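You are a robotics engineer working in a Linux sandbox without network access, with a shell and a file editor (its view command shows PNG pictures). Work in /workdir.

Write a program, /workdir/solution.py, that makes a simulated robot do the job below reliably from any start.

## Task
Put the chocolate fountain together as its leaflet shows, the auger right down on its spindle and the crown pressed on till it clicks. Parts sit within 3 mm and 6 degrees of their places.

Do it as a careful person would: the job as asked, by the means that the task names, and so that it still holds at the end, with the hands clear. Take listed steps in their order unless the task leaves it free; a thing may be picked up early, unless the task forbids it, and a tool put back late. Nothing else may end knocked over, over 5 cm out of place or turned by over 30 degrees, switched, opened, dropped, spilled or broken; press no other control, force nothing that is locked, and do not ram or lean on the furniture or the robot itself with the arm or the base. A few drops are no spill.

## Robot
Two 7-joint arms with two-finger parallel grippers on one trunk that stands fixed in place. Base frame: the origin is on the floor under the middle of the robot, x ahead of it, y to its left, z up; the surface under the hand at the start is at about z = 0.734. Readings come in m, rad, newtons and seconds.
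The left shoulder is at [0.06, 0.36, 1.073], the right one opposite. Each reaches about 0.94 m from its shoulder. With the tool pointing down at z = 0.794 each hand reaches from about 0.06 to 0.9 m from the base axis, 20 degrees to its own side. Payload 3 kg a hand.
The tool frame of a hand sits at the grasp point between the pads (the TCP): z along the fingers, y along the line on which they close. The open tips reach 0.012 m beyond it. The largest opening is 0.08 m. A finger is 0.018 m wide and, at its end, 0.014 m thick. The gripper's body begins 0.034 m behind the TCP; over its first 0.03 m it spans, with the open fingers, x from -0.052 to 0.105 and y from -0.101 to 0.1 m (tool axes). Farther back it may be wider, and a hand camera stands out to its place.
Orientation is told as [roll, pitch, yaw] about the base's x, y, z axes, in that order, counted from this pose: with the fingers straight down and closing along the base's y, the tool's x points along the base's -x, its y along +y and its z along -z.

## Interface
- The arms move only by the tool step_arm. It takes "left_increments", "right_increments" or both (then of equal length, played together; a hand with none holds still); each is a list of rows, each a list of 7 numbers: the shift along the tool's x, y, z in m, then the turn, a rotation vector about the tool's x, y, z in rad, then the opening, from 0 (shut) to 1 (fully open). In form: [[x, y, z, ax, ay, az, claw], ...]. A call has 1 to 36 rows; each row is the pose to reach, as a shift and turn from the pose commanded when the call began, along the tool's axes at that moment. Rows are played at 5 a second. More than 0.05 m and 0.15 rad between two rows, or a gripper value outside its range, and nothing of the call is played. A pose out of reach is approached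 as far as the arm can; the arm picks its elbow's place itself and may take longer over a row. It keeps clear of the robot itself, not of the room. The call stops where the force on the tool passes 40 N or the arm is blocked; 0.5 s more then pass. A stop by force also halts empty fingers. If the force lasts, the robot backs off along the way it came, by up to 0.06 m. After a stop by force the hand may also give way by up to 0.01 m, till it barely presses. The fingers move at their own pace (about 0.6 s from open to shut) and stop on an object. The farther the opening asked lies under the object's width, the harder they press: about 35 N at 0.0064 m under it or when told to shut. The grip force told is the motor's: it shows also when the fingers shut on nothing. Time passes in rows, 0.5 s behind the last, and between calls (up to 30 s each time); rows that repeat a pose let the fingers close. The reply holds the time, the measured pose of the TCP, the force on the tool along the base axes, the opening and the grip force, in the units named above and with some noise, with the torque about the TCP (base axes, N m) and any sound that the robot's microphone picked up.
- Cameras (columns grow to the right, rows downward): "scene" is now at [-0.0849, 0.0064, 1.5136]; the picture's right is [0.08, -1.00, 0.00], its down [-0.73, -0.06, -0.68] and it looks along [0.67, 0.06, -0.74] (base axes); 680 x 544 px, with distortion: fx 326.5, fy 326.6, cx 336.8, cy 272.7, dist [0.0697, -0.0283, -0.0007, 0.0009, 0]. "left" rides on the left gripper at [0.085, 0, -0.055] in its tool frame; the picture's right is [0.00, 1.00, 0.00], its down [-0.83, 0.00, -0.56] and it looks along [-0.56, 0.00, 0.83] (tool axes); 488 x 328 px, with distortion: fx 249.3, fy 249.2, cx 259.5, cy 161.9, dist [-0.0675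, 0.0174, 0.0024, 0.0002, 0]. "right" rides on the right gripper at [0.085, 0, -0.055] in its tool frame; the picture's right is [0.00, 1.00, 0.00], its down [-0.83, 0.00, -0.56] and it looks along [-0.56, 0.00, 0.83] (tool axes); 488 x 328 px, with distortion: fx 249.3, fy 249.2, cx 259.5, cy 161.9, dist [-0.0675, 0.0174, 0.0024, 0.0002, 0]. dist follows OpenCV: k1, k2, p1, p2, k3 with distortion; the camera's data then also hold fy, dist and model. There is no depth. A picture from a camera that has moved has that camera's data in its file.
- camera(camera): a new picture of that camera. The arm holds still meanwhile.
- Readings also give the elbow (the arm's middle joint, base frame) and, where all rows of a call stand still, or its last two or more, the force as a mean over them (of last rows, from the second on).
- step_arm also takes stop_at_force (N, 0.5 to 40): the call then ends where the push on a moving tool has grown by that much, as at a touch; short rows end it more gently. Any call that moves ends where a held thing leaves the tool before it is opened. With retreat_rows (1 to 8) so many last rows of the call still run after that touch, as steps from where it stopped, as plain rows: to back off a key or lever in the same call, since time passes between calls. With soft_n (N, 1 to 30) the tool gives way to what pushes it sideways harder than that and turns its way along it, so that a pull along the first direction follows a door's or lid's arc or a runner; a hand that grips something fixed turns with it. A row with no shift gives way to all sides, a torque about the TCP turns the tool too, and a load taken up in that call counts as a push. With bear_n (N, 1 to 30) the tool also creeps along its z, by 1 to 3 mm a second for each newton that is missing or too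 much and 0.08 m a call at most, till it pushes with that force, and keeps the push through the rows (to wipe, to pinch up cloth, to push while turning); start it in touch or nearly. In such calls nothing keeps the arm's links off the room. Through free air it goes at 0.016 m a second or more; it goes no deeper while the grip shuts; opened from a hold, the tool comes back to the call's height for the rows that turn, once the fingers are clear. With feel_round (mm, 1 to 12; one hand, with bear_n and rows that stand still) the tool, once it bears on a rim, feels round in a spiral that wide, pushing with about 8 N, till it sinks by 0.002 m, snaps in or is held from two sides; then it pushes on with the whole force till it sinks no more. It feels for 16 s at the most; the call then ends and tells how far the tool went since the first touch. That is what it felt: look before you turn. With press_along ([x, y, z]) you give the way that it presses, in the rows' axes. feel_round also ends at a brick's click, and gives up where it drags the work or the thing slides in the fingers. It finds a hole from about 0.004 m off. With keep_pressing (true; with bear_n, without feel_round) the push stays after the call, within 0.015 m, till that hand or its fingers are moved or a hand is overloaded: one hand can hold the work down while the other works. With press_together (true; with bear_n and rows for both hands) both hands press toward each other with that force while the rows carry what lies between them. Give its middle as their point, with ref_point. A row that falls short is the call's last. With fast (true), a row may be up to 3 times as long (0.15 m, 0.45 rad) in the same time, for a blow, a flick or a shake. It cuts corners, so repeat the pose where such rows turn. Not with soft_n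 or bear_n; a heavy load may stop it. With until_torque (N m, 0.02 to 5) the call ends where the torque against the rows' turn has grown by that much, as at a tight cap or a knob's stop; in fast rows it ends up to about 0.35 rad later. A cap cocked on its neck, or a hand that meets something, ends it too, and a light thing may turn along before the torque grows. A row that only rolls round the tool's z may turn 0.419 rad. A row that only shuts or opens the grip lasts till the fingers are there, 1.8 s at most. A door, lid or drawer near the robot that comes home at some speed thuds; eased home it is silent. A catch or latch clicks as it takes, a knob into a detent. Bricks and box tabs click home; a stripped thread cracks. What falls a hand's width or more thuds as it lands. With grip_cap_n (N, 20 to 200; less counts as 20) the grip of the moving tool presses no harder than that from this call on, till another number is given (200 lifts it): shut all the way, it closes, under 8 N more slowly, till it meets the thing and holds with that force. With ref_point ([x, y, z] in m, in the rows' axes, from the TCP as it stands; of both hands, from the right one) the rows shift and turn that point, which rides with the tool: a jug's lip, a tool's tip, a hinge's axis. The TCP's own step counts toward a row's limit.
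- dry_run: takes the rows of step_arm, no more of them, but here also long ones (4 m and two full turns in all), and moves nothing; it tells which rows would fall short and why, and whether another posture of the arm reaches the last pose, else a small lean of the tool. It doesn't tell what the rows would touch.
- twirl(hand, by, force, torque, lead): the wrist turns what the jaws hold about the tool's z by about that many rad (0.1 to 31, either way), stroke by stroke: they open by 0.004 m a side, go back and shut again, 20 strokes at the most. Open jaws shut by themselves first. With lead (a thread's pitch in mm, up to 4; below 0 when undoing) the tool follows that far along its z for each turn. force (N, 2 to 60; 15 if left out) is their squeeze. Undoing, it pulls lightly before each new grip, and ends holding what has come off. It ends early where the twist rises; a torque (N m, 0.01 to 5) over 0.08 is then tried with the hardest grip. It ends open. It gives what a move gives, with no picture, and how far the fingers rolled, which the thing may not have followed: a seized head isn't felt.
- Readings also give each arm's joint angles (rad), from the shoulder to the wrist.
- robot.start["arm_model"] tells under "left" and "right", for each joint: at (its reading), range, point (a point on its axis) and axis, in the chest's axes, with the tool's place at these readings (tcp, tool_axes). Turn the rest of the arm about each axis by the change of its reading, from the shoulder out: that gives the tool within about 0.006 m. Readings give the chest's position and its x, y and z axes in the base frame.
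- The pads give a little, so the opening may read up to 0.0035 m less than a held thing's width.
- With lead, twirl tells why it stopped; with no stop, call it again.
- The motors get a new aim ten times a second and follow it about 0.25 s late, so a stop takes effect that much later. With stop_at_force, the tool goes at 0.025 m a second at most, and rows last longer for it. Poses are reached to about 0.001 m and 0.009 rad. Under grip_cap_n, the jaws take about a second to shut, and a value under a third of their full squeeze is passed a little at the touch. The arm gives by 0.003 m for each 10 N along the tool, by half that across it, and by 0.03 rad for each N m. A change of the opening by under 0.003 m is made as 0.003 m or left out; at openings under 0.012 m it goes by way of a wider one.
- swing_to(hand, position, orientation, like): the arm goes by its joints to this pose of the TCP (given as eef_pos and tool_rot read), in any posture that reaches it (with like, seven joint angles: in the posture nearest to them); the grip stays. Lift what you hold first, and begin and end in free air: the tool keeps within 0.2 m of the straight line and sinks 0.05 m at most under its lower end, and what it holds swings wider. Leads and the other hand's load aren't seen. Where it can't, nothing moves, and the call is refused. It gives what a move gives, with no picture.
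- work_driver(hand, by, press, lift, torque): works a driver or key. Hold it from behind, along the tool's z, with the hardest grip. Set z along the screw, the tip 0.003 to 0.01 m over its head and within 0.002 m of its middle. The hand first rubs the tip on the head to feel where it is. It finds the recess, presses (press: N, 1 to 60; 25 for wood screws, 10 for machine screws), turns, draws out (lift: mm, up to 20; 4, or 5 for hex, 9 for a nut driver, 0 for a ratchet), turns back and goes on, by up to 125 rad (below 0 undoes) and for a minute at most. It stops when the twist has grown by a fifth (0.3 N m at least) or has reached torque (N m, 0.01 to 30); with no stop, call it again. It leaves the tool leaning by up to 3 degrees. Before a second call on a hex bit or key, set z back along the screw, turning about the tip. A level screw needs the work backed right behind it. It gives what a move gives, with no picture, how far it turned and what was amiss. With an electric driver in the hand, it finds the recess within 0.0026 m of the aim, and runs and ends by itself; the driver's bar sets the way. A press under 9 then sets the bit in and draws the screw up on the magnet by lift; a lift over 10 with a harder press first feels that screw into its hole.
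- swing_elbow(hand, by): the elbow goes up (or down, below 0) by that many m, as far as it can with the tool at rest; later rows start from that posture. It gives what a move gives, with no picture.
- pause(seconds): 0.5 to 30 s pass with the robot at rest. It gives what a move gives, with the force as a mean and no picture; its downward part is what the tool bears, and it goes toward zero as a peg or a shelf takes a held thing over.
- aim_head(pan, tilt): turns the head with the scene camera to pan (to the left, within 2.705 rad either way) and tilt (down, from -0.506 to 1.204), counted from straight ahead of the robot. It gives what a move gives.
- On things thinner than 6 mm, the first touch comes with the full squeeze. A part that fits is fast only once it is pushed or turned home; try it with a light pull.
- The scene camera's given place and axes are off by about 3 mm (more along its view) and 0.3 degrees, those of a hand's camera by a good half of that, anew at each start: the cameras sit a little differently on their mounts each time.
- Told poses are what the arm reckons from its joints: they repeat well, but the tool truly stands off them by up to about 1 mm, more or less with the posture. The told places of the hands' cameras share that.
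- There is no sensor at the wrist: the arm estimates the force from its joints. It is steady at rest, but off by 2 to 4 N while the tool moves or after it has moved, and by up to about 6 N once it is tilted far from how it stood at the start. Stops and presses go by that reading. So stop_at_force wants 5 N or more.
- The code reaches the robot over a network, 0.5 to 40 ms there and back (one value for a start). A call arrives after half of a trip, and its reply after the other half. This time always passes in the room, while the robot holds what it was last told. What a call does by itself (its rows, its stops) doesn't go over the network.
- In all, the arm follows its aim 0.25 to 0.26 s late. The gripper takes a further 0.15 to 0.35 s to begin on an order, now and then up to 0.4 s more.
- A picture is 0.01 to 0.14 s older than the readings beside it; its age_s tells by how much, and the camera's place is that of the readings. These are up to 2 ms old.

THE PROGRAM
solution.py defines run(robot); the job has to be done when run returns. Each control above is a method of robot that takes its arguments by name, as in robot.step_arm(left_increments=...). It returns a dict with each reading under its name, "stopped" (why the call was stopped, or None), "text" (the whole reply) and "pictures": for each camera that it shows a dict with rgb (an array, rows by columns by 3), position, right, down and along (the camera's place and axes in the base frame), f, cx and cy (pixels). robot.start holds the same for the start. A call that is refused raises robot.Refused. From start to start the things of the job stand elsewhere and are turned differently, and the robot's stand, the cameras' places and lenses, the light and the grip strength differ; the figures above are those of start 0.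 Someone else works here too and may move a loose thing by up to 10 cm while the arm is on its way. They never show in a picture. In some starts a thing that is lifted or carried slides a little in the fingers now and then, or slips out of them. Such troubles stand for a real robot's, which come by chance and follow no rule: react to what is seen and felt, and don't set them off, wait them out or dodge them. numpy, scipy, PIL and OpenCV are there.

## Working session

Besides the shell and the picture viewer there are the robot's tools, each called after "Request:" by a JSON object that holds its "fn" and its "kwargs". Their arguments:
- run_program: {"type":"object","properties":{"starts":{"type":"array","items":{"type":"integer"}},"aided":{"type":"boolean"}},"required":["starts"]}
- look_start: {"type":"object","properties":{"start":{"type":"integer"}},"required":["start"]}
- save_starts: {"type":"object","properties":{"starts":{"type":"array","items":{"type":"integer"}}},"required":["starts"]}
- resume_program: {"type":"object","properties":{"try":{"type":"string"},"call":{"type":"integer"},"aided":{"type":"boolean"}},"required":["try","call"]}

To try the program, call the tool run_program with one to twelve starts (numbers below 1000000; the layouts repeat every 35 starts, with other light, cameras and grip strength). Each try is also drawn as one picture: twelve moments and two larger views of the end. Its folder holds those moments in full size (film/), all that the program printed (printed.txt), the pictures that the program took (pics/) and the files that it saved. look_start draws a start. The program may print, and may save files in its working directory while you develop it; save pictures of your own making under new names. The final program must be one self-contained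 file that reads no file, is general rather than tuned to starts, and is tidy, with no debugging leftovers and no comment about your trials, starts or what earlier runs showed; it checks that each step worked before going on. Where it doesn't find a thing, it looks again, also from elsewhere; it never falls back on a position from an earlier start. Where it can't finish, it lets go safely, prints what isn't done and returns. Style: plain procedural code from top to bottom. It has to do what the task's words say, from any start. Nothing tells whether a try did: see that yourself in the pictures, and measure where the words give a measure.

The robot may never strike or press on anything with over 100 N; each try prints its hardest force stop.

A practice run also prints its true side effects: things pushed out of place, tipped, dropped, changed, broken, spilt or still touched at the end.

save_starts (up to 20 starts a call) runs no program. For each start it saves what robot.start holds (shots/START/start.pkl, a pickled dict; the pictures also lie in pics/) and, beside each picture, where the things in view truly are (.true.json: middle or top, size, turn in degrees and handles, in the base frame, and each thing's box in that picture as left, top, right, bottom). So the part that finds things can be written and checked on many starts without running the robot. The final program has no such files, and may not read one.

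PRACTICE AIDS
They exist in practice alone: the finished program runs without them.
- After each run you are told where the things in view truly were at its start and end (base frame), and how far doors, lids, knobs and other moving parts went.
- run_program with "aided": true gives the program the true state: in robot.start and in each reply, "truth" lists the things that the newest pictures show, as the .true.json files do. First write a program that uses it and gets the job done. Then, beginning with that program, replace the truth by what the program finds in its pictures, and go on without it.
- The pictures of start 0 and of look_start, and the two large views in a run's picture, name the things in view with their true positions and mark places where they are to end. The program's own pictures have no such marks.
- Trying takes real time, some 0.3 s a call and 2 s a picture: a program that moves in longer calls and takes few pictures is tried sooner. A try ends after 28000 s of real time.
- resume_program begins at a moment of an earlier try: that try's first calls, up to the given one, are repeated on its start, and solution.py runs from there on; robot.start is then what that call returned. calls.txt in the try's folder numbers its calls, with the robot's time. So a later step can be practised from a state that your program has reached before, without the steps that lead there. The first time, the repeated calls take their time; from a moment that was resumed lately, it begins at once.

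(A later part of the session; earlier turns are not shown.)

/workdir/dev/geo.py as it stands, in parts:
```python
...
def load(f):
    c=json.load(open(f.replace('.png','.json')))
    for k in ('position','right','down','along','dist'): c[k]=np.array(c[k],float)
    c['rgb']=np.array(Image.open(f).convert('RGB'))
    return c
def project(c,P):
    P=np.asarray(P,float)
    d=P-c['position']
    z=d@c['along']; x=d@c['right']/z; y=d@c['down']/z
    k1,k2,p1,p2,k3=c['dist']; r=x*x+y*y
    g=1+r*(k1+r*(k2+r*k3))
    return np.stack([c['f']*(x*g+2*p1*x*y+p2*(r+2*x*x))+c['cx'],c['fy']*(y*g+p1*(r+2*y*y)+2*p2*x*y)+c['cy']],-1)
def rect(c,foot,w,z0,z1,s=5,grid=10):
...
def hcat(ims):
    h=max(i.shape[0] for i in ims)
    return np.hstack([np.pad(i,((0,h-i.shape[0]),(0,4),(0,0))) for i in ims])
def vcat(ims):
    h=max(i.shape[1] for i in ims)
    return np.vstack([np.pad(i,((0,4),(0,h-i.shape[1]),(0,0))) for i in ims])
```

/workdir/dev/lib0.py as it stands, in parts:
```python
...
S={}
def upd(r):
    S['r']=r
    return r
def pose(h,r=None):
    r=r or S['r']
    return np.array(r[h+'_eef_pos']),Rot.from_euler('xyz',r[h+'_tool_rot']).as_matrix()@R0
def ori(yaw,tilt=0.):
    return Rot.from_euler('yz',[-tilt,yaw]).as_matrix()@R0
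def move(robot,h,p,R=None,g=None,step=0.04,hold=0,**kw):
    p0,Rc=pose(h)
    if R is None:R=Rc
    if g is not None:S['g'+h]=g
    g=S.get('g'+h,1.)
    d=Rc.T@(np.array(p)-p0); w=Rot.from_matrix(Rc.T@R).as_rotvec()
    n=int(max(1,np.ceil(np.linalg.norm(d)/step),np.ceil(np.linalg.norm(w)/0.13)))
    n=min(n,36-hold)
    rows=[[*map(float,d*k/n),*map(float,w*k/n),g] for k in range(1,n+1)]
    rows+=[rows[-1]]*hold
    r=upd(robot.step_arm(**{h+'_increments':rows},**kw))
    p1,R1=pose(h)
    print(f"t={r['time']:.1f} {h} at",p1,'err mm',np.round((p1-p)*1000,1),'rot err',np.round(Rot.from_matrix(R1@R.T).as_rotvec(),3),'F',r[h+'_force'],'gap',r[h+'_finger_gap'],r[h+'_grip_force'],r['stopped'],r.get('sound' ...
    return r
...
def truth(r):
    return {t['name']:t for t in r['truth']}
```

View /workdir/pics/a.png

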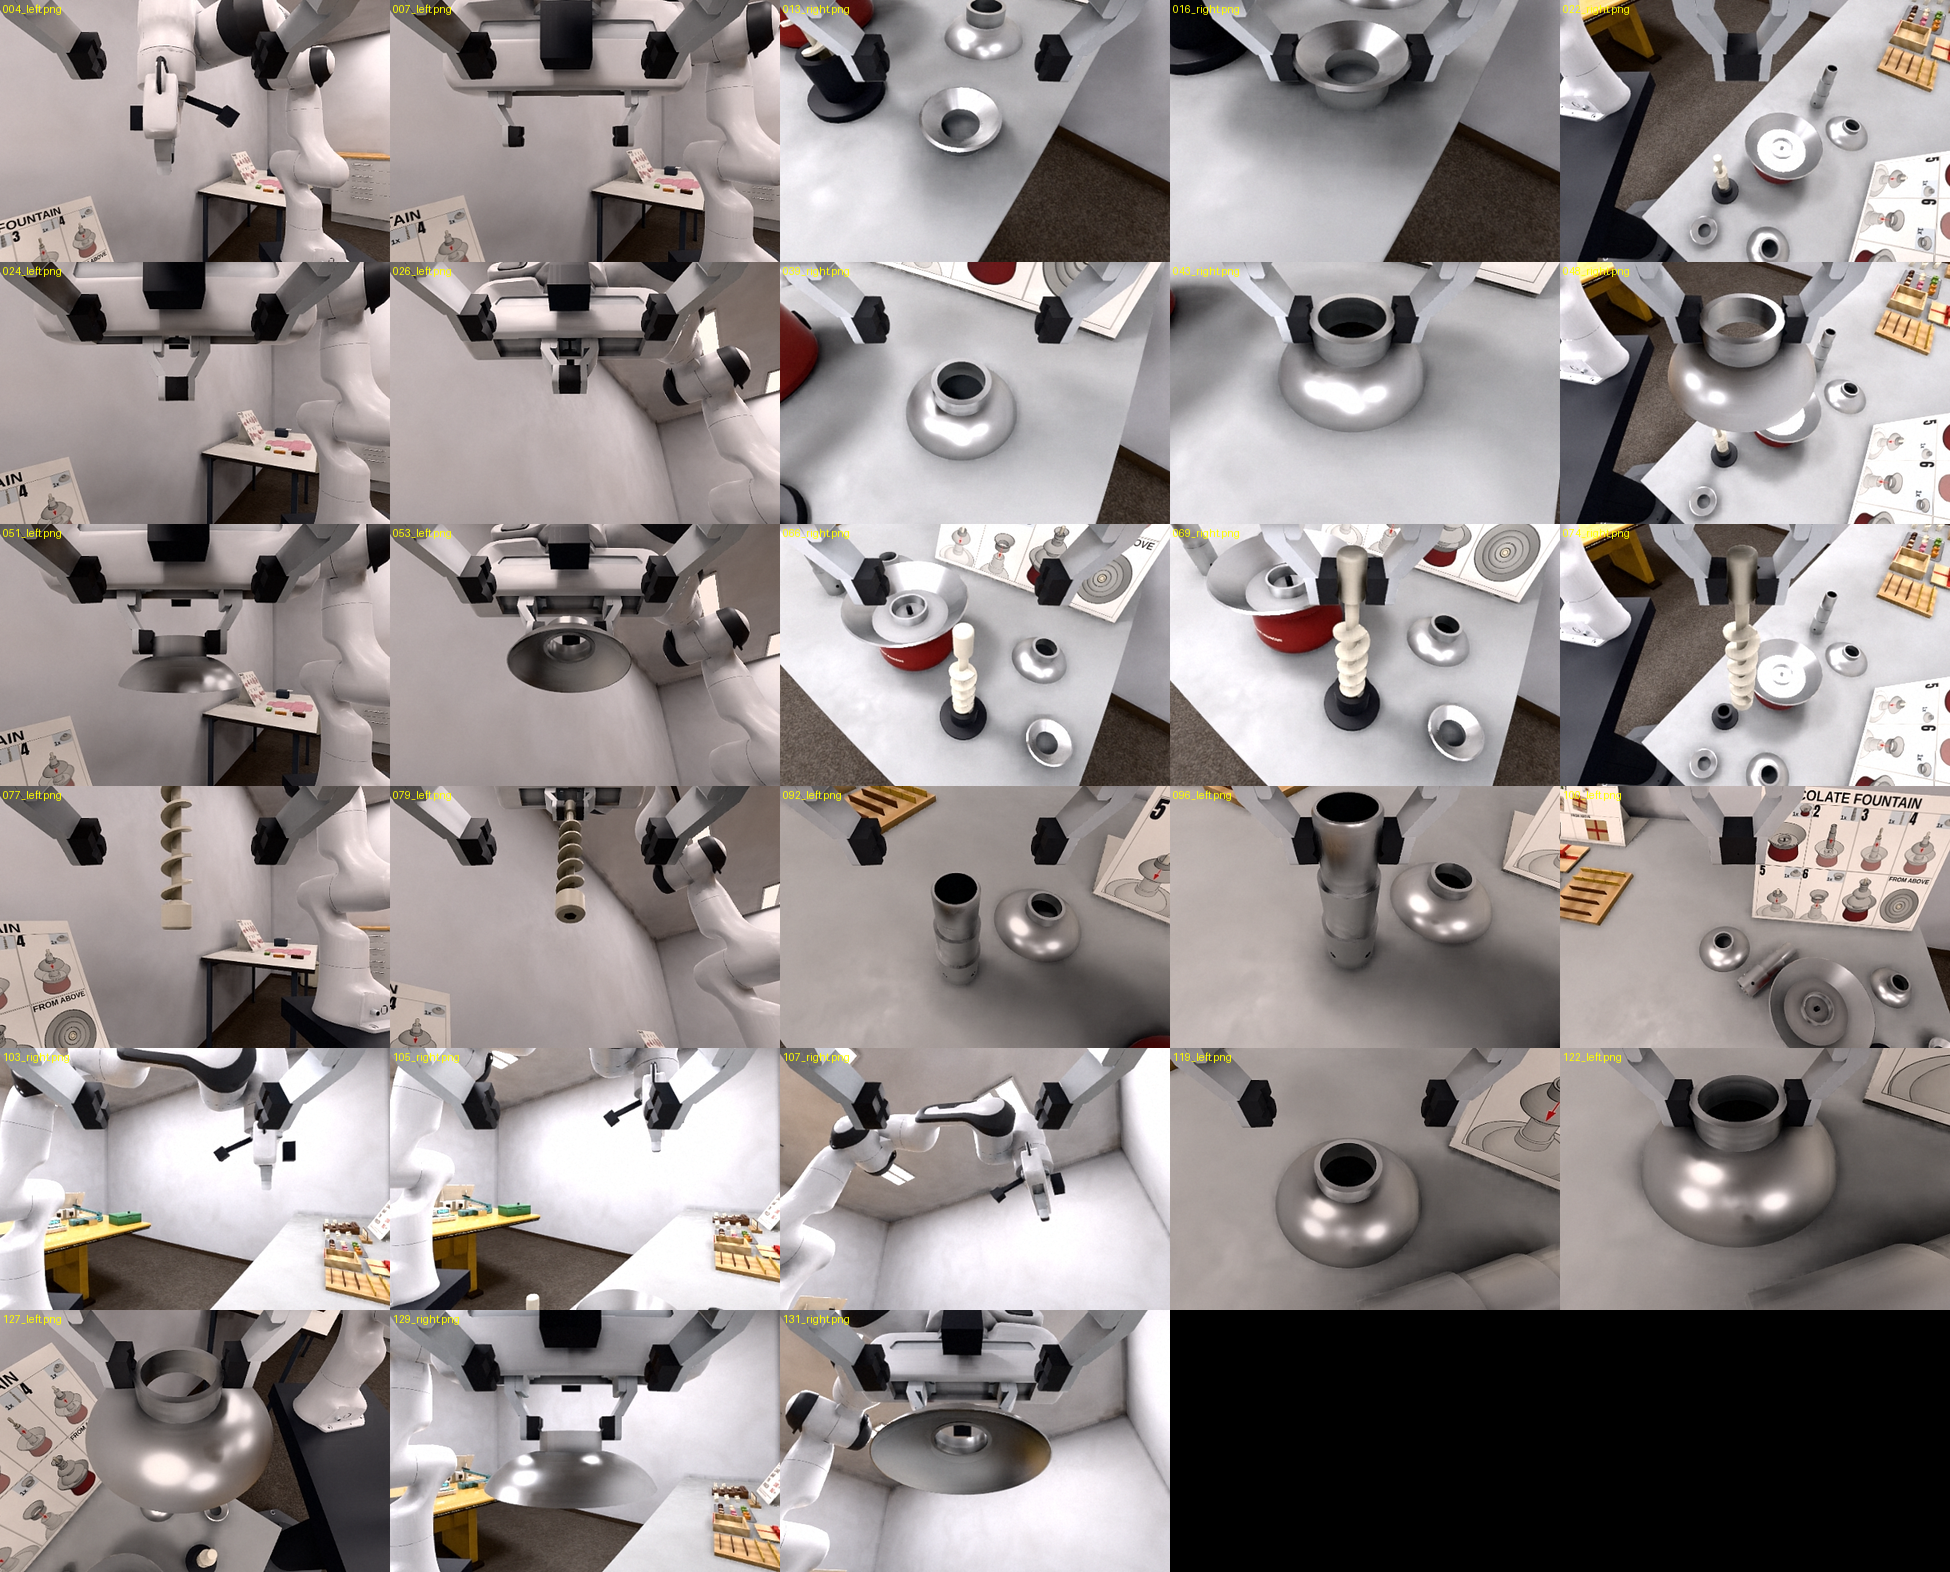

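```bash
cd /workdir; cat > dev/m2.py <<'E'
from geo import *
P='runs/005_start0/pics/'
H=(0.5,0,1.15)
a=hcat([vcat([rect(load(P+'004_left.png'),H,115,-20,150,s=3),rect(load(P+'007_left.png'),H,115,-20,60,s=3),rect(load(P+'024_left.png'),H,57,-20,45,s=6)]),
 vcat([rect(load(P+'077_left.png'),H,20,-170,-110,s=6),rect(load(P+'079_left.png'),H,20,-175,-130,s=6),rect(load(P+'022_right.png'),(0.421,-0.042,0.734),40,-60,80,s=3)]),
 vcat([rect(load(P+'051_left.png'),H,70,-45,20),rect(load(P+'053_left.png'),H,70,-40,5),rect(load(P+'129_right.png'),H,70,-55,10),rect(load(P+'131_right.png'),H,70,-50,0)])])
Image.fromarray(a).save('pics/a.png')
E
python3 dev/m2.py
```

```text
(no output)
```

View /workdir/pics/a.png

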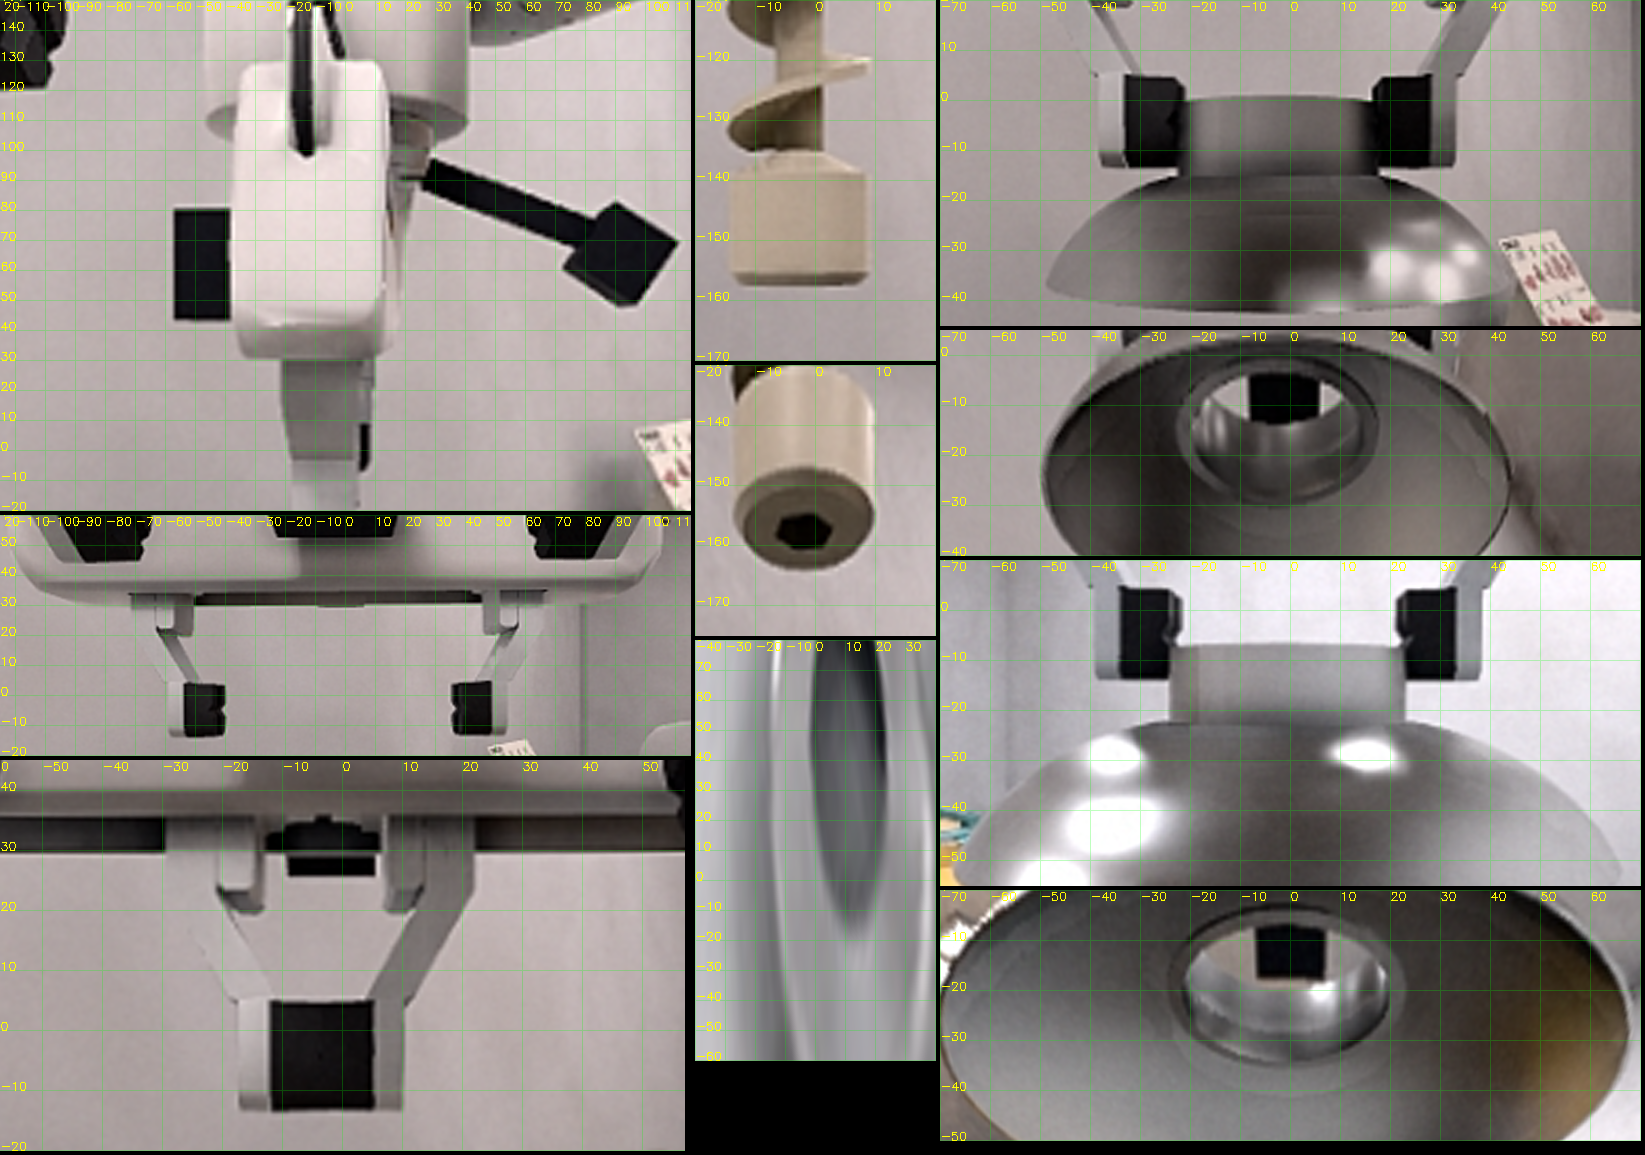

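```bash
cd /workdir; cat > dev/m3.py <<'E'
from geo import *
from scipy.ndimage import map_coordinates, gaussian_filter
from scipy.optimize import minimize
P='runs/004_start0/pics/'
def prep(c):
    g=gaussian_filter(c['rgb'].astype(float).mean(2),0.7); c['gy'],c['gx']=np.gradient(g); return c
a=np.linspace(0,2*np.pi,180,endpoint=False); U=np.stack([np.cos(a),np.sin(a),0*a],1)
def sc(c,p,r):
    q=project(c,p+r*U); t=np.roll(q,-1,0)-np.roll(q,1,0); t/=np.linalg.norm(t,axis=1)[:,None]
    gx=map_coordinates(c['gx'],q.T[::-1],order=1);gy=map_coordinates(c['gy'],q.T[::-1],order=1)
    return np.mean(np.sqrt(np.abs(gx*t[:,1]-gy*t[:,0])))
def rz(f,foot,r0,z0,rr,zr):
    c=prep(load(f)); p=np.array(foot)+[0,0,z0/1000]
    best=max(((sc(c,p+np.array([i,j,k])/1000,r0/1000),i,j,k) for i in np.arange(-4,4.1,.7) for j in np.arange(-4,4.1,.7) for k in np.arange(-4,4.1,1)))
    o=minimize(lambda d:-sc(c,p+d/1000,r0/1000),best[1:],method='Nelder-Mead').x
    print(f,o)
    M=np.array([[sc(c,np.array(foot)+o/1000+[0,0,z/1000],r/1000) for r in np.arange(rr[0],rr[1],.25)] for z in np.arange(zr[1],zr[0],-.25)])
    from scipy.ndimage import maximum_filter
    pk=np.argwhere((M==maximum_filter(M,5)))
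    pk=sorted(pk,key=lambda k:-M[tuple(k)])[:9]
    print('  '.join(f"r{rr[0]+j*.25:.2f} z{zr[1]-i*.25:.2f} ({M[i,j]:.1f})" for i,j in pk))
for f in ('017_left','019_left','033_left'):
    rz(P+f+'.png',(0.591,0.141,0.734),86,98,(3,60),(55,98))
E
python3 dev/m3.py; cat > dev/m4.py <<'E'
from geo import *
P='runs/004_start0/pics/'
Q='runs/005_start0/pics/'
def crop(f,p,w,s):
    c=load(f); u,v=project(c,p); im=cv2.getRectSubPix(c['rgb'],(2*w,2*w),(float(u),float(v)))[::-1,::-1]
    return cv2.resize(im,None,fx=s,fy=s,interpolation=cv2.INTER_CUBIC)
a=hcat([rect(load(P+'055_right.png'),(0.591,0.141,0.734),95,-30,125,s=3),crop(P+'019_left.png',(0.591,0.141,0.81),58,4),crop(Q+'022_right.png',(0.421,-0.042,0.745),25,6)])
Image.fromarray(a).save('pics/a.png')
E
python3 dev/m4.py
```

```text
runs/004_start0/pics/017_left.png [ 1.26276482  2.51909637 -5.01716627]
r5.25 z71.25 (5.4)  r5.50 z72.75 (5.4)  r5.00 z75.75 (5.1)  r4.75 z76.50 (5.1)  r56.00 z67.50 (4.5)  r24.00 z81.75 (4.4)  r25.75 z78.75 (3.9)  r27.00 z81.75 (3.6)  r21.50 z85.25 (3.3)
runs/004_start0/pics/019_left.png [ 1.731367    2.69342664 -4.91979506]
r4.75 z76.75 (4.6)  r56.00 z67.50 (4.4)  r23.75 z82.00 (4.3)  r5.00 z70.00 (4.2)  r5.50 z73.00 (4.0)  r26.00 z78.50 (3.8)  r27.00 z81.75 (3.4)  r21.75 z84.75 (3.3)  r27.50 z76.50 (3.0)
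runs/004_start0/pics/033_left.png [-0.77710748  3.00378905 -6.18212415]
r4.00 z83.00 (5.9)  r22.50 z89.25 (5.0)  r22.75 z87.25 (5.0)  r23.00 z85.75 (5.0)  r22.25 z91.00 (5.0)  r23.25 z83.50 (4.9)  r22.00 z92.50 (4.9)  r23.50 z81.50 (4.9)  r21.75 z94.00 (4.9)
```

View /workdir/pics/a.png

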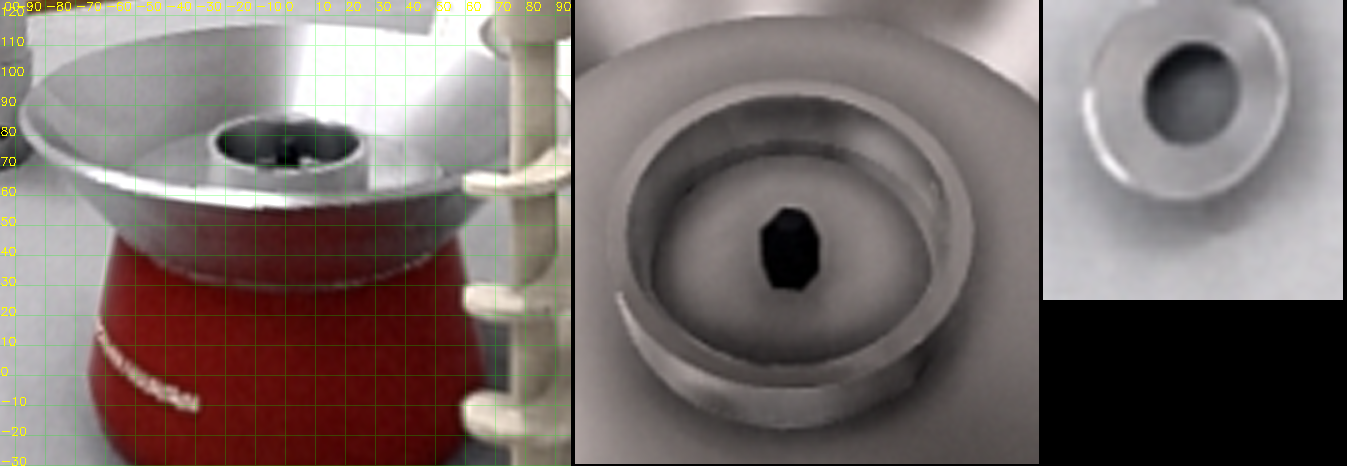

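```bash
cd /workdir; python3 - <<'E'
s=open('dev/lib0.py').read()
a=s.index('    print(f"t=');b=s.index('    return r\ndef view')
s=s[:a]+"    log(h,r,p)\n"+s[b:]
s+='''
BASEKEYS=('time','left_','right_','chest','head','left j','right j')
def log(h,r,p=None):
    p1,R1=pose(h,r)
    ex=[l for l in r['text'].split('\\n') if not l.startswith(BASEKEYS)]
    print(f"t={r['time']:.1f} {h[0]}",np.round(p1*1000,1),'F',r[h+'_force'],'gap',r[h+'_finger_gap'],r[h+'_grip_force'],' | '.join(ex)[:260])
def still(robot,h,n=2,**kw):
    r=upd(robot.step_arm(**{h+'_increments':[[0,0,0,0,0,0,S.get('g'+h,1.)]]*n},**kw)); log(h,r); return r
def tr(robot,h,n):
    T=truth(robot.camera(camera=h))
    if n not in T: T=truth(robot.camera(camera='scene'))
    t=T.get(n); print('   TRUE',n,t and (t['centre'],t['yaw'],t['tilt'],t['foot_top_z']))
    return t
'''
open('dev/lib0.py','w').write(s)
E
cat > dev/e3.py <<'E'
def run(robot):
    upd(robot.start)
    T=truth(robot.start); z=T['fountain base']['foot_top_z'][0]
    print('z',z,T['fountain base'])
    for h,o,n,gz,entry,seat in (('left','right','fountain column',0.128,0.078,0.064),('right','left','fountain auger',0.169,0.196,0.056),('left','right','large fountain tier',0.036,0.18,0.172),('right','left','small fountain tier',0.032,0.186,0.176),('right','left','fountain crown',0.025,0.204,0.19)):
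        print('==',n)
        s=1 if h=='right' else -1
        move(robot,o,[0.4,0.45*s,1.15],ori(0))
        t=tr(robot,h,n)
        p=np.array([*t['centre'][:2],z+gz])
        move(robot,h,[p[0],p[1],z+0.28],ori(0),g=1)
        move(robot,h,p+[0,0,0.05],ori(0))
        t=tr(robot,h,n); p=np.array([*t['centre'][:2],z+gz])
        move(robot,h,p+[0,0,0.05],ori(0))
        move(robot,h,p,ori(0),step=0.01)
        move(robot,h,pose(h)[0],g=0)
        q=pose(h)[0]; t=tr(robot,h,n)
        top=z+gz+(0.11 if 'column' in n else 0.25)
        move(robot,h,[p[0],p[1],top],step=0.015)
        B=np.array(tr(robot,'scene','fountain base')['centre'])
        r=move(robot,h,[B[0],B[1],top],ori(0),step=0.015)
        t=tr(robot,h,n)
        if r[h+'_finger_gap']<0.005 or r['stopped']: return
        B=np.array(tr(robot,'scene','fountain base')['centre'])
        B[:2]+=pose(h)[0][:2]-t['centre'][:2]
        move(robot,h,[B[0],B[1],z+gz+entry+0.012],ori(0),step=0.01)
        move(robot,h,[B[0],B[1],z+gz+entry+0.01],ori(0),step=0.01)
        r=move(robot,h,[B[0],B[1],z+gz+seat-0.003],ori(0),step=0.005,stop_at_force=6)
        tr(robot,h,n)
        if 'tier' not in n:
            still(robot,h,bear_n=10,feel_round=4)
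            tr(robot,h,n)
        if 'auger' in n:
            for k in range(4):
                log(h,upd(robot.step_arm(right_increments=[[0,0,0,0,0,0.04*k,0] for k in range(1,9)],bear_n=5)))
            tr(robot,h,n)
        if 'crown' in n:
            still(robot,h,n=10,bear_n=28)
            tr(robot,h,n)
        move(robot,h,pose(h)[0],g=1)
        move(robot,h,pose(h)[0]+[0,0,0.08],ori(0))
        tr(robot,h,n)
        move(robot,h,[B[0],B[1],1.1],ori(0))
E
cat dev/lib0.py dev/e3.py > solution.py
```

```text
(no output)
```

Request:
{"fn": "run_program", "kwargs": {"starts": [11,31,34,0], "aided": true}}

```text
start 11: the program ran to its end; ended at 109 s after 66 calls; force stops 0; side effects: none; picture: runs/006_start11/film.png
truly, at the start (base frame, m): fountain base middle [0.509, 0.097, 0.787], turned -104.0 degrees; fountain column middle [0.673, 0.138, 0.808], turned -154.0 degrees; fountain auger middle [0.486, -0.044, 0.831], turned -99.0 degrees; large fountain tier middle [0.657, 0.394, 0.757], turned -85.0 degrees; small fountain tier middle [0.641, -0.105, 0.755], turned -87.0 degrees; fountain crown middle [0.455, -0.127, 0.749], turned 180.0 degrees; auger stand middle [0.486, -0.044, 0.761], turned -99.0 degrees
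truly, at the end (base frame, m): fountain base middle [0.509, 0.097, 0.787], turned -104.0 degrees; fountain column middle [0.509, 0.096, 0.874], turned -154.0 degrees; fountain auger middle [0.509, 0.097, 0.889], turned -151.0 degrees; large fountain tier middle [0.657, 0.389, 0.757], turned -86.0 degrees; small fountain tier middle [0.641, -0.105, 0.755], turned -87.0 degrees; fountain crown middle [0.455, -0.127, 0.749], turned 180.0 degrees; auger stand middle [0.486, -0.044, 0.761], turned -99.0 degrees
6.4 1157.8] F [1.1, -0.8, -0.3] gap 0.0137 41.2 
   TRUE fountain auger ([0.509, 0.097, 1.083], -99.0, 1, [0.998, 1.168])
   TRUE fountain base ([0.509, 0.097, 0.787], -104.0, 0, [0.738, 0.836])
t=57.5 r [ 509.1   97.3 1114.8] F [-0.2, 0.1, 0.2] gap 0.0137 40.7 
t=58.3 r [ 509.1   95.6 1113.3] F [-0.2, -0.3, 0.4] gap 0.0137 41.1 
t=59.6 r [ 509.    95.8 1103.9] F [-0.1, -1.2, 0.7] gap 0.0137 40.8 stopped in row 4 (right hand): the force on the tool changed by as much as was asked; the commanded pose now lies on the row's line, as far along as the tool got
   TRUE fountain auger ([0.509, 0.096, 1.029], -99.0, 0, [0.944, 1.114])
t=76.7 r [ 508.4   96.6 1103.8] F [0.4, -0.3, 8.1] gap 0.0137 41.3 the right tool went since the first touch: [-0.0011, 0.0005, -0.0002]
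   TRUE fountain auger ([0.507, 0.096, 1.029], -98.0, 1, [0.944, 1.114])
t=78.8 r [ 508.2   97.3 1093.8] F [0.2, -0.6, -0.1] gap 0.0137 41.1 
t=81.0 r [ 508.    96.4 1080.6] F [0.4, -1.9, 0.6] gap 0.0137 40.9 
t=83.1 r [ 507.1   96.1 1072.7] F [-0.2, 0.1, 0.7] gap 0.0137 40.3 
t=85.3 r [ 507.1   97.7 1063.2] F [0.5, -0.3, 0.7] gap 0.0137 40.8 
   TRUE fountain auger ([0.506, 0.099, 0.989], -172.0, 1, [0.904, 1.074])
t=86.8 r [ 507.4   96.8 1063.4] F [0.5, -0.4, 0.8] gap 0.0794 0.1 
t=89.3 r [ 508.4   95.7 1143.5] F [0.3, -0.3, 0.4] gap 0.0794 0.0 
   TRUE fountain auger ([0.509, 0.097, 0.889], -151.0, 0, [0.804, 0.974])
t=90.2 r [ 509.1   97.  1100. ] F [-0.5, -0.4, 1.5] gap 0.0794 0.1 
== large fountain tier
t=93.8 r [ 398.2 -450.1 1150.6] F [0.9, 1.2, 0.1] gap 0.0794 0.0 
   TRUE large fountain tier ([0.657, 0.394, 0.757], -85.0, 0, [0.738, 0.776])
t=95.9 l [ 657.4  394.  1017.6] F [-0.1, -0.6, 1.1] gap 0.0802 0.1 
t=97.5 l [657.  395.3 823.4] F [-0.6, 1.3, -0.5] gap 0.0802 0.0 
   TRUE large fountain tier ([0.657, 0.394, 0.757], -85.0, 0, [0.738, 0.776])
t=98.2 l [656.9 393.8 825. ] F [-0.5, 1.3, -0.8] gap 0.0802 0.0 
t=100.0 l [657.1 393.7 774.1] F [0.3, 0.2, 0.6] gap 0.0802 0.0 
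t=101.6 l [657.  393.7 774. ] F [0.3, 0.1, 0.3] gap 0.0464 40.8 
   TRUE large fountain tier ([0.657, 0.394, 0.757], -85.0, 0, [0.738, 0.776])
t=102.9 l [656.5 393.9 833.7] F [0.1, 0.4, -1.0] gap 0.0 0.1 stopped in row 5 (left hand): the held thing left the tool; the commanded pose is now the measured one
   TRUE fountain base ([0.509, 0.097, 0.787], -104.0, 0, [0.738, 0.836])
t=108.7 l [ 508.1   97.1 1024. ] F [-0.7, 1.9, -1.1] gap 0.0 32.1 
   TRUE large fountain tier ([0.657, 0.389, 0.757], -86.0, 0, [0.738, 0.776])

start 31: the program ran to its end; ended at 197 s after 123 calls; force stops 0; side effects: none; picture: runs/006_start31/film.png
truly, at the start (base frame, m): fountain base middle [0.584, 0.094, 0.776], turned -6.0 degrees; fountain column middle [0.532, 0.245, 0.797], turned 76.0 degrees; fountain auger middle [0.432, -0.042, 0.82], turned -92.0 degrees; large fountain tier middle [0.699, 0.304, 0.746], turned -41.0 degrees; small fountain tier middle [0.644, -0.106, 0.744], turned -13.0 degrees; fountain crown middle [0.54, -0.112, 0.738], turned 149.0 degrees; auger stand middle [0.432, -0.042, 0.75], turned -92.0 degrees
truly, at the end (base frame, m): fountain base middle [0.584, 0.095, 0.776], turned -6.0 degrees; fountain column middle [0.585, 0.095, 0.863], turned 76.0 degrees; fountain auger middle [0.584, 0.095, 0.878], turned -140.0 degrees; large fountain tier middle [0.585, 0.095, 0.845], turned -46.0 degrees; small fountain tier middle [0.584, 0.095, 0.892], turned -14.0 degrees; fountain crown middle [0.585, 0.095, 0.932], turned 149.0 degrees; auger stand middle [0.432, -0.042, 0.75], turned -92.0 degrees; fountain leaflet middle [0.894, 0.091, 0.86], turned -100.0 degrees
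40.2 
t=147.4 r [583.4  95.3 932.2] F [-0.2, -0.5, 0.5] gap 0.0393 40.7 
   TRUE small fountain tier ([0.584, 0.095, 0.917], -13.0, 0, [0.9, 0.934])
t=148.6 r [583.4  95.3 932.3] F [0.2, -0.4, 1.1] gap 0.0793 0.0 
t=149.5 r [ 584.1   95.  1012.3] F [-0.2, 0.4, -0.7] gap 0.0793 0.1 
   TRUE small fountain tier ([0.584, 0.095, 0.892], -14.0, 0, [0.875, 0.909])
t=150.7 r [ 582.    95.6 1099.2] F [-0.3, 0.5, -2.1] gap 0.0793 0.1 
== fountain crown
t=152.2 l [ 399.5  450.2 1149.3] F [-0.5, -0.8, -1.7] gap 0.0796 0.0 
   TRUE fountain crown ([0.54, -0.112, 0.738], 149.0, 0, [0.727, 0.749])
t=154.7 r [ 540.2 -111.2 1007.3] F [-1.0, -0.4, -0.1] gap 0.0793 0.0 
t=157.2 r [ 540.7 -113.2  802.3] F [-0.2, -0.7, 0.0] gap 0.0793 0.1 
   TRUE fountain crown ([0.591, -0.09, 0.738], 149.0, 0, [0.727, 0.749])
t=158.2 r [591.1 -90.3 802.5] F [-0.5, -0.8, -1.6] gap 0.0793 0.0 
t=159.9 r [591.1 -90.2 752. ] F [-0.1, -1.7, 3.5] gap 0.0793 0.0 
t=161.6 r [590.8 -90.6 751.9] F [0.4, -3.8, 2.9] gap 0.0543 41.8 
   TRUE fountain crown ([0.591, -0.091, 0.738], 149.0, 0, [0.727, 0.75])
t=165.5 r [ 590.6  -86.7 1001.6] F [-0.3, -0.9, -0.5] gap 0.0543 42.2 
   TRUE fountain base ([0.584, 0.095, 0.776], -6.0, 0, [0.727, 0.825])
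t=168.7 r [ 583.5   95.  1002.8] F [-0.8, -0.2, -1.0] gap 0.0543 41.6 
   TRUE fountain crown ([0.584, 0.095, 0.989], 149.0, 1, [0.977, 1.0])
   TRUE fountain base ([0.584, 0.095, 0.776], -6.0, 0, [0.727, 0.825])
t=170.3 r [583.5  94.9 967.6] F [0.0, -0.2, -0.2] gap 0.0543 42.1 
t=171.1 r [583.5  94.9 966.5] F [-0.8, -0.8, -1.2] gap 0.0543 42.1 
t=172.9 r [583.5  95.5 947.5] F [-0.4, 0.5, -1.2] gap 0.0543 41.8 stopped in row 6 (right hand): the force on the tool changed by as much as was asked; the commanded pose now lies on the row's line, as far along as the tool got
   TRUE fountain crown ([0.584, 0.095, 0.934], 149.0, 1, [0.922, 0.946])
t=190.1 r [584.3  97.1 947. ] F [-3.0, 0.1, 7.7] gap 0.0543 42.2 the right tool went since the first touch: [0.0003, 0.001, -0.0001]
   TRUE fountain crown ([0.584, 0.097, 0.933], 149.0, 1, [0.922, 0.945])
t=192.7 r [585.5  97.6 945.2] F [-3.2, -2.7, 25.7] gap 0.0543 41.8 heard: snap
   TRUE fountain crown ([0.585, 0.097, 0.932], 149.0, 1, [0.921, 0.944])
t=194.7 r [585.4  97.2 945.2] F [-0.7, 0.5, 0.0] gap 0.0801 0.0 
t=195.9 r [ 584.1   97.3 1009.3] F [-1.2, -1.1, -0.3] gap 0.0801 0.1 
   TRUE fountain crown ([0.585, 0.095, 0.932], 149.0, 0, [0.921, 0.943])
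t=197.2 r [ 584.4   94.7 1100.7] F [0.3, 0.9, -1.3] gap 0.0801 0.1

start 34: the program ran to its end; ended at 200 s after 123 calls; force stops 0; side effects: none; picture: runs/006_start34/film.png
truly, at the start (base frame, m): fountain base middle [0.609, 0.125, 0.789], turned -72.0 degrees; fountain column middle [0.509, 0.38, 0.81], turned -59.0 degrees; fountain auger middle [0.57, -0.043, 0.833], turned -111.0 degrees; large fountain tier middle [0.67, 0.361, 0.759], turned 89.0 degrees; small fountain tier middle [0.709, -0.113, 0.757], turned -5.0 degrees; fountain crown middle [0.461, -0.106, 0.751], turned 15.0 degrees; auger stand middle [0.57, -0.043, 0.762], turned -111.0 degrees
truly, at the end (base frame, m): fountain base middle [0.609, 0.125, 0.789], turned -72.0 degrees; fountain column middle [0.609, 0.125, 0.876], turned -53.0 degrees; fountain auger middle [0.609, 0.125, 0.891], turned -146.0 degrees; large fountain tier middle [0.61, 0.125, 0.858], turned 98.0 degrees; small fountain tier middle [0.609, 0.125, 0.905], turned -2.0 degrees; fountain crown middle [0.609, 0.125, 0.945], turned 15.0 degrees; auger stand middle [0.57, -0.043, 0.762], turned -111.0 degrees; fountain leaflet middle [0.893, 0.099, 0.873], turned -88.0 degrees
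4 967.2] F [0.1, 0.1, 0.1] gap 0.0403 24.4 
t=151.5 r [607.6 124.3 945.5] F [0.8, 0.8, 0.5] gap 0.0403 24.0 
   TRUE small fountain tier ([0.608, 0.124, 0.93], -5.0, 0, [0.913, 0.947])
t=152.7 r [607.7 124.3 945.6] F [0.6, 0.5, 1.0] gap 0.08 0.2 
t=153.8 r [ 607.6  123.6 1025.6] F [0.5, -1.2, -0.5] gap 0.08 0.0 
   TRUE small fountain tier ([0.609, 0.125, 0.905], -4.0, 0, [0.888, 0.922])
t=154.7 r [ 607.9  125.  1099.7] F [1.0, -0.8, -0.9] gap 0.08 0.1 
== fountain crown
t=156.2 l [ 398.7  451.3 1150.1] F [0.1, -0.2, 2.0] gap 0.0797 0.0 
   TRUE fountain crown ([0.461, -0.106, 0.751], 15.0, 0, [0.74, 0.762])
t=158.3 r [ 461.  -106.7 1019.7] F [0.1, -0.6, -0.1] gap 0.08 0.1 
t=160.1 r [ 461.  -105.9  815.9] F [0.2, -1.0, 1.0] gap 0.08 0.0 
   TRUE fountain crown ([0.461, -0.106, 0.751], 15.0, 0, [0.74, 0.762])
t=160.8 r [ 460.9 -106.3  814.8] F [0.1, -0.7, 0.3] gap 0.08 0.1 
t=162.3 r [ 461.  -105.7  764.9] F [0.7, -0.1, 0.5] gap 0.08 0.0 
t=164.2 r [ 461.  -105.8  764.8] F [0.8, -0.1, 0.4] gap 0.053 23.3 
   TRUE fountain crown ([0.461, -0.106, 0.751], 15.0, 0, [0.74, 0.762])
t=168.1 r [ 460.3 -106.5 1014.8] F [0.4, -0.7, -1.2] gap 0.053 23.9 
   TRUE fountain base ([0.609, 0.125, 0.789], -72.0, 0, [0.74, 0.838])
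t=172.4 r [ 609.1  125.1 1016.2] F [0.3, -1.2, -0.3] gap 0.053 24.8 
   TRUE fountain crown ([0.61, 0.125, 1.002], 15.0, 1, [0.991, 1.014])
   TRUE fountain base ([0.609, 0.125, 0.789], -72.0, 0, [0.74, 0.838])
t=173.8 r [608.  124.4 980.8] F [0.1, -0.2, -0.8] gap 0.053 23.7 
t=174.6 r [608.1 126.  978.2] F [0.3, -0.6, -0.3] gap 0.053 24.3 
t=176.3 r [608.7 125.1 960.3] F [-0.3, -1.5, 0.9] gap 0.053 23.9 stopped in row 6 (right hand): the force on the tool changed by as much as was asked; the commanded pose now lies on the row's line, as far along as the tool got
   TRUE fountain crown ([0.609, 0.125, 0.946], 15.0, 0, [0.935, 0.957])
t=193.4 r [609.1 125.5 959.1] F [-0.7, -2.4, 9.0] gap 0.053 24.3 the right tool went since the first touch: [0.0002, 0.0003, -0.0008]
   TRUE fountain crown ([0.609, 0.126, 0.946], 14.0, 0, [0.935, 0.957])
t=196.0 r [610.2 126.9 954.8] F [-2.9, -2.5, 28.0] gap 0.053 23.2 heard: snap
   TRUE fountain crown ([0.61, 0.127, 0.945], 15.0, 1, [0.934, 0.957])
t=198.0 r [610.7 126.7 955.2] F [-0.5, -1.2, 1.1] gap 0.08 0.1 
t=199.2 r [ 609.3  126.  1016.9] F [0.7, -1.2, -0.3] gap 0.08 0.0 
   TRUE fountain crown ([0.609, 0.125, 0.945], 15.0, 0, [0.934, 0.956])
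t=200.3 r [ 607.9  125.3 1100.2] F [0.3, -1.6, -0.7] gap 0.08 0.0

start 0: the program ran to its end; ended at 15 s after 13 calls; force stops 0; side effects: none; picture: runs/006_start0/film.png
truly, at the start (base frame, m): fountain base middle [0.591, 0.141, 0.783], turned -128.0 degrees; fountain column middle [0.736, 0.342, 0.804], turned 137.0 degrees; fountain auger middle [0.459, 0.063, 0.827], turned -132.0 degrees; large fountain tier middle [0.802, 0.232, 0.753], turned 70.0 degrees; small fountain tier middle [0.554, -0.062, 0.751], turned -9.0 degrees; fountain crown middle [0.419, -0.037, 0.745], turned -10.0 degrees; fountain leaflet middle [0.824, -0.095, 0.867], turned -121.0 degrees; auger stand middle [0.459, 0.063, 0.757], turned -132.0 degrees
truly, at the end (base frame, m): fountain base middle [0.591, 0.141, 0.783], turned -128.0 degrees; fountain column middle [0.736, 0.341, 0.804], turned 135.0 degrees; fountain auger middle [0.459, 0.063, 0.827], turned -132.0 degrees; large fountain tier middle [0.802, 0.232, 0.753], turned 70.0 degrees; small fountain tier middle [0.554, -0.062, 0.751], turned -9.0 degrees; fountain crown middle [0.419, -0.037, 0.745], turned -10.0 degrees; auger stand middle [0.459, 0.063, 0.757], turned -132.0 degrees; fountain leaflet middle [0.824, -0.095, 0.867], turned -121.0 degrees
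z 0.734 {'name': 'fountain base', 'centre': [0.591, 0.141, 0.783], 'size': [0.172, 0.172, 0.098], 'yaw': -128.0, 'tilt': 0, 'foot_top_z': [0.734, 0.832]}
== fountain column
t=3.1 r [ 400.3 -449.5 1150.4] F [1.4, -1.2, -1.1] gap 0.08 0.0 
   TRUE fountain column ([0.736, 0.342, 0.804], 137.0, 0, [0.734, 0.874])
t=4.8 l [ 736.   341.8 1014. ] F [-0.1, -1.5, 2.2] gap 0.08 0.1 
t=5.9 l [736.  342.2 911.9] F [0.1, -2.3, 1.2] gap 0.08 0.0 
   TRUE fountain column ([0.736, 0.342, 0.804], 137.0, 0, [0.734, 0.874])
t=6.6 l [736.  342.3 912. ] F [0.4, -2.0, 0.9] gap 0.08 0.0 
t=8.3 l [736.5 341.9 862.4] F [0.4, 0.5, 0.4] gap 0.08 0.0 
t=9.8 l [736.4 341.9 862.3] F [0.7, 0.5, 0.1] gap 0.0308 34.2 
   TRUE fountain column ([0.736, 0.341, 0.804], 135.0, 0, [0.734, 0.874])
t=11.1 l [736.1 341.9 914.9] F [1.0, -0.6, 0.6] gap 0.0 23.8 stopped in row 4 (left hand): the held thing left the tool; the commanded pose is now the measured one
   TRUE fountain base ([0.591, 0.141, 0.783], -128.0, 0, [0.734, 0.832])
t=15.1 l [591.1 140.9 972.3] F [0.5, 0.8, -0.1] gap 0.0 24.0 
   TRUE fountain column ([0.736, 0.341, 0.804], 135.0, 0, [0.734, 0.874])
```

```bash
cd /workdir; grep -v "TRUE fountain base" runs/006_start31/printed.txt | sed -n '13,20p;33,48p;62,68p' | cut -c1-130; echo;  grep -v "TRUE fountain base" runs/006_start34/printed.txt | sed -n '13,20p;33,48p;62,68p' | cut -c1-130
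```

```text
t=13.2 l [584.  93. 965.] F [0.4, -0.4, -4.3] gap 0.0309 42.0 
   TRUE fountain column ([0.585, 0.092, 0.908], 75.0, 0, [0.837, 0.978])
t=14.4 l [582.9  95.  945.1] F [-0.4, -0.9, -2.4] gap 0.0309 42.2 
t=15.1 l [582.7  95.4 943.4] F [0.3, -1.3, -2.3] gap 0.0309 42.1 
t=17.1 l [583.4  94.9 920.4] F [-0.2, -0.3, -1.8] gap 0.0309 41.6 stopped in row 6 (left hand): the force on the tool changed by a
   TRUE fountain column ([0.584, 0.094, 0.863], 75.0, 0, [0.793, 0.933])
t=34.2 l [583.4  95.3 919.9] F [-0.1, -1.1, 4.2] gap 0.0309 42.4 the left tool went since the first touch: [-0.0001, 0.0002, -0.00
   TRUE fountain column ([0.585, 0.095, 0.863], 76.0, 0, [0.793, 0.933])
t=48.8 r [432.3 -41.1 895.8] F [-0.1, 0.0, 2.0] gap 0.0135 42.4 
   TRUE fountain auger ([0.432, -0.042, 0.82], -92.0, 0, [0.735, 0.905])
t=52.8 r [ 432.2  -43.5 1145.7] F [-1.2, 0.2, -1.2] gap 0.0138 42.0 
t=56.2 r [ 583.7   94.4 1146.7] F [0.3, -0.3, -1.6] gap 0.0138 41.8 
   TRUE fountain auger ([0.584, 0.094, 1.071], -92.0, 0, [0.986, 1.156])
t=57.8 r [ 583.8   94.4 1104. ] F [-2.8, -1.0, 0.0] gap 0.0138 41.9 
t=58.5 r [ 583.9   94.5 1101.7] F [-1.7, -1.6, 1.0] gap 0.0138 42.4 
t=65.2 r [583.5  95.2 962.2] F [0.4, 0.9, 1.7] gap 0.0138 42.1 stopped in row 30 (right hand): the force on the tool changed by as
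   TRUE fountain auger ([0.584, 0.095, 0.887], -92.0, 0, [0.802, 0.972])
t=82.3 r [584.4  94.8 961.4] F [-2.4, 0.1, 7.0] gap 0.0138 41.8 the right tool went since the first touch: [0.0009, -0.0003, -0.00
   TRUE fountain auger ([0.584, 0.095, 0.887], -93.0, 0, [0.802, 0.972])
t=84.5 r [584.5  94.2 958.1] F [-1.9, 1.4, 0.6] gap 0.0138 41.5 
t=86.6 r [585.   94.1 952.9] F [-1.2, 1.1, 4.9] gap 0.0138 41.7 
t=88.8 r [584.4  94.3 952.7] F [-3.1, 1.7, 4.7] gap 0.0138 41.8 
t=90.9 r [584.8  93.  952.7] F [-0.9, -0.2, 3.9] gap 0.0138 42.1 
   TRUE fountain auger ([0.584, 0.095, 0.878], -144.0, 0, [0.793, 0.963])
   TRUE large fountain tier ([0.699, 0.303, 0.746], -42.0, 0, [0.727, 0.765])
t=112.2 l [ 699.2  305.4 1012.6] F [0.3, 0.8, -4.0] gap 0.0455 41.3 
t=116.0 l [ 584.4   95.1 1014.2] F [1.0, 1.6, -3.0] gap 0.0455 41.9 
   TRUE large fountain tier ([0.584, 0.094, 0.997], -42.0, 1, [0.977, 1.017])
t=117.8 l [584.8  96.2 955.8] F [0.0, 0.6, -2.9] gap 0.0455 41.4 
t=118.5 l [583.5  96.1 952.6] F [0.6, 1.0, -3.1] gap 0.0455 41.8 
t=120.0 l [584.8  96.1 931.9] F [-0.1, 1.0, -2.1] gap 0.0455 41.3 

t=14.8 l [608.8 125.  977. ] F [-0.6, 0.2, -0.8] gap 0.0319 24.3 
   TRUE fountain column ([0.609, 0.125, 0.919], -60.0, 1, [0.849, 0.99])
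t=15.8 l [609.1 125.3 958.7] F [1.0, -0.5, -0.5] gap 0.0319 24.1 
t=16.5 l [608.  125.1 955.9] F [-0.1, 1.9, -0.3] gap 0.0319 23.9 
t=18.4 l [609.4 125.1 934. ] F [0.2, 0.4, -1.0] gap 0.0319 24.0 stopped in row 6 (left hand): the force on the tool changed by as 
   TRUE fountain column ([0.609, 0.125, 0.876], -59.0, 1, [0.806, 0.947])
t=35.6 l [609.5 125.3 931.6] F [-1.4, -0.8, 7.3] gap 0.0316 23.7 the left tool went since the first touch: [0.0, 0.0003, -0.002]
   TRUE fountain column ([0.609, 0.125, 0.876], -53.0, 0, [0.806, 0.946])
t=51.5 r [569.9 -42.5 908.2] F [0.6, 0.1, 0.5] gap 0.0136 24.3 
   TRUE fountain auger ([0.57, -0.043, 0.833], -111.0, 0, [0.748, 0.918])
t=55.5 r [ 568.9  -44.  1159.3] F [1.2, -0.4, -0.1] gap 0.0139 23.6 
t=58.4 r [ 609.5  124.5 1160.4] F [-0.2, -1.1, 0.6] gap 0.0139 24.0 
   TRUE fountain auger ([0.61, 0.125, 1.085], -111.0, 0, [1.0, 1.17])
t=60.0 r [ 608.5  125.5 1116.1] F [0.8, -0.9, 0.3] gap 0.0139 24.5 
t=60.8 r [ 608.7  124.1 1115. ] F [0.2, -0.6, 0.2] gap 0.0139 23.4 
t=67.4 r [608.4 124.7 974.8] F [1.6, -0.6, 0.8] gap 0.0139 23.6 stopped in row 31 (right hand): the force on the tool changed by a
   TRUE fountain auger ([0.609, 0.125, 0.899], -111.0, 0, [0.814, 0.985])
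t=84.6 r [609.1 125.2 967.7] F [1.2, -0.9, 0.0] gap 0.0139 24.1 the right tool went since the first touch: [0.0, 0.0009, -0.0071]
   TRUE fountain auger ([0.609, 0.125, 0.894], -115.0, 0, [0.809, 0.979])
t=86.7 r [609.1 125.7 964.7] F [-0.3, -0.3, 3.3] gap 0.0139 24.0 
t=88.8 r [609.2 125.3 964.6] F [-0.5, -1.7, 5.8] gap 0.0139 24.5 
t=91.0 r [608.8 124.8 964.5] F [-0.4, -4.3, 3.9] gap 0.0139 24.2 
t=93.1 r [608.5 125.7 964.5] F [-1.1, -1.5, 3.8] gap 0.0139 24.2 
   TRUE fountain auger ([0.609, 0.125, 0.891], -149.0, 0, [0.806, 0.976])
   TRUE large fountain tier ([0.67, 0.361, 0.759], 89.0, 0, [0.74, 0.778])
t=115.6 l [ 670.   360.6 1025.3] F [2.4, 0.6, -0.4] gap 0.0468 24.2 
t=119.6 l [ 609.1  125.  1024.8] F [1.0, 0.1, 1.2] gap 0.0468 24.2 
   TRUE large fountain tier ([0.608, 0.125, 1.007], 89.0, 0, [0.988, 1.027])
t=121.4 l [610.6 125.1 969.1] F [-1.1, 1.0, 0.2] gap 0.0468 23.9 
t=122.1 l [609.4 125.  965.6] F [0.2, 0.8, 0.7] gap 0.0468 23.5 
t=123.6 l [610.6 125.1 945.5] F [0.6, 0.2, 1.8] gap 0.0468 24.4 
```

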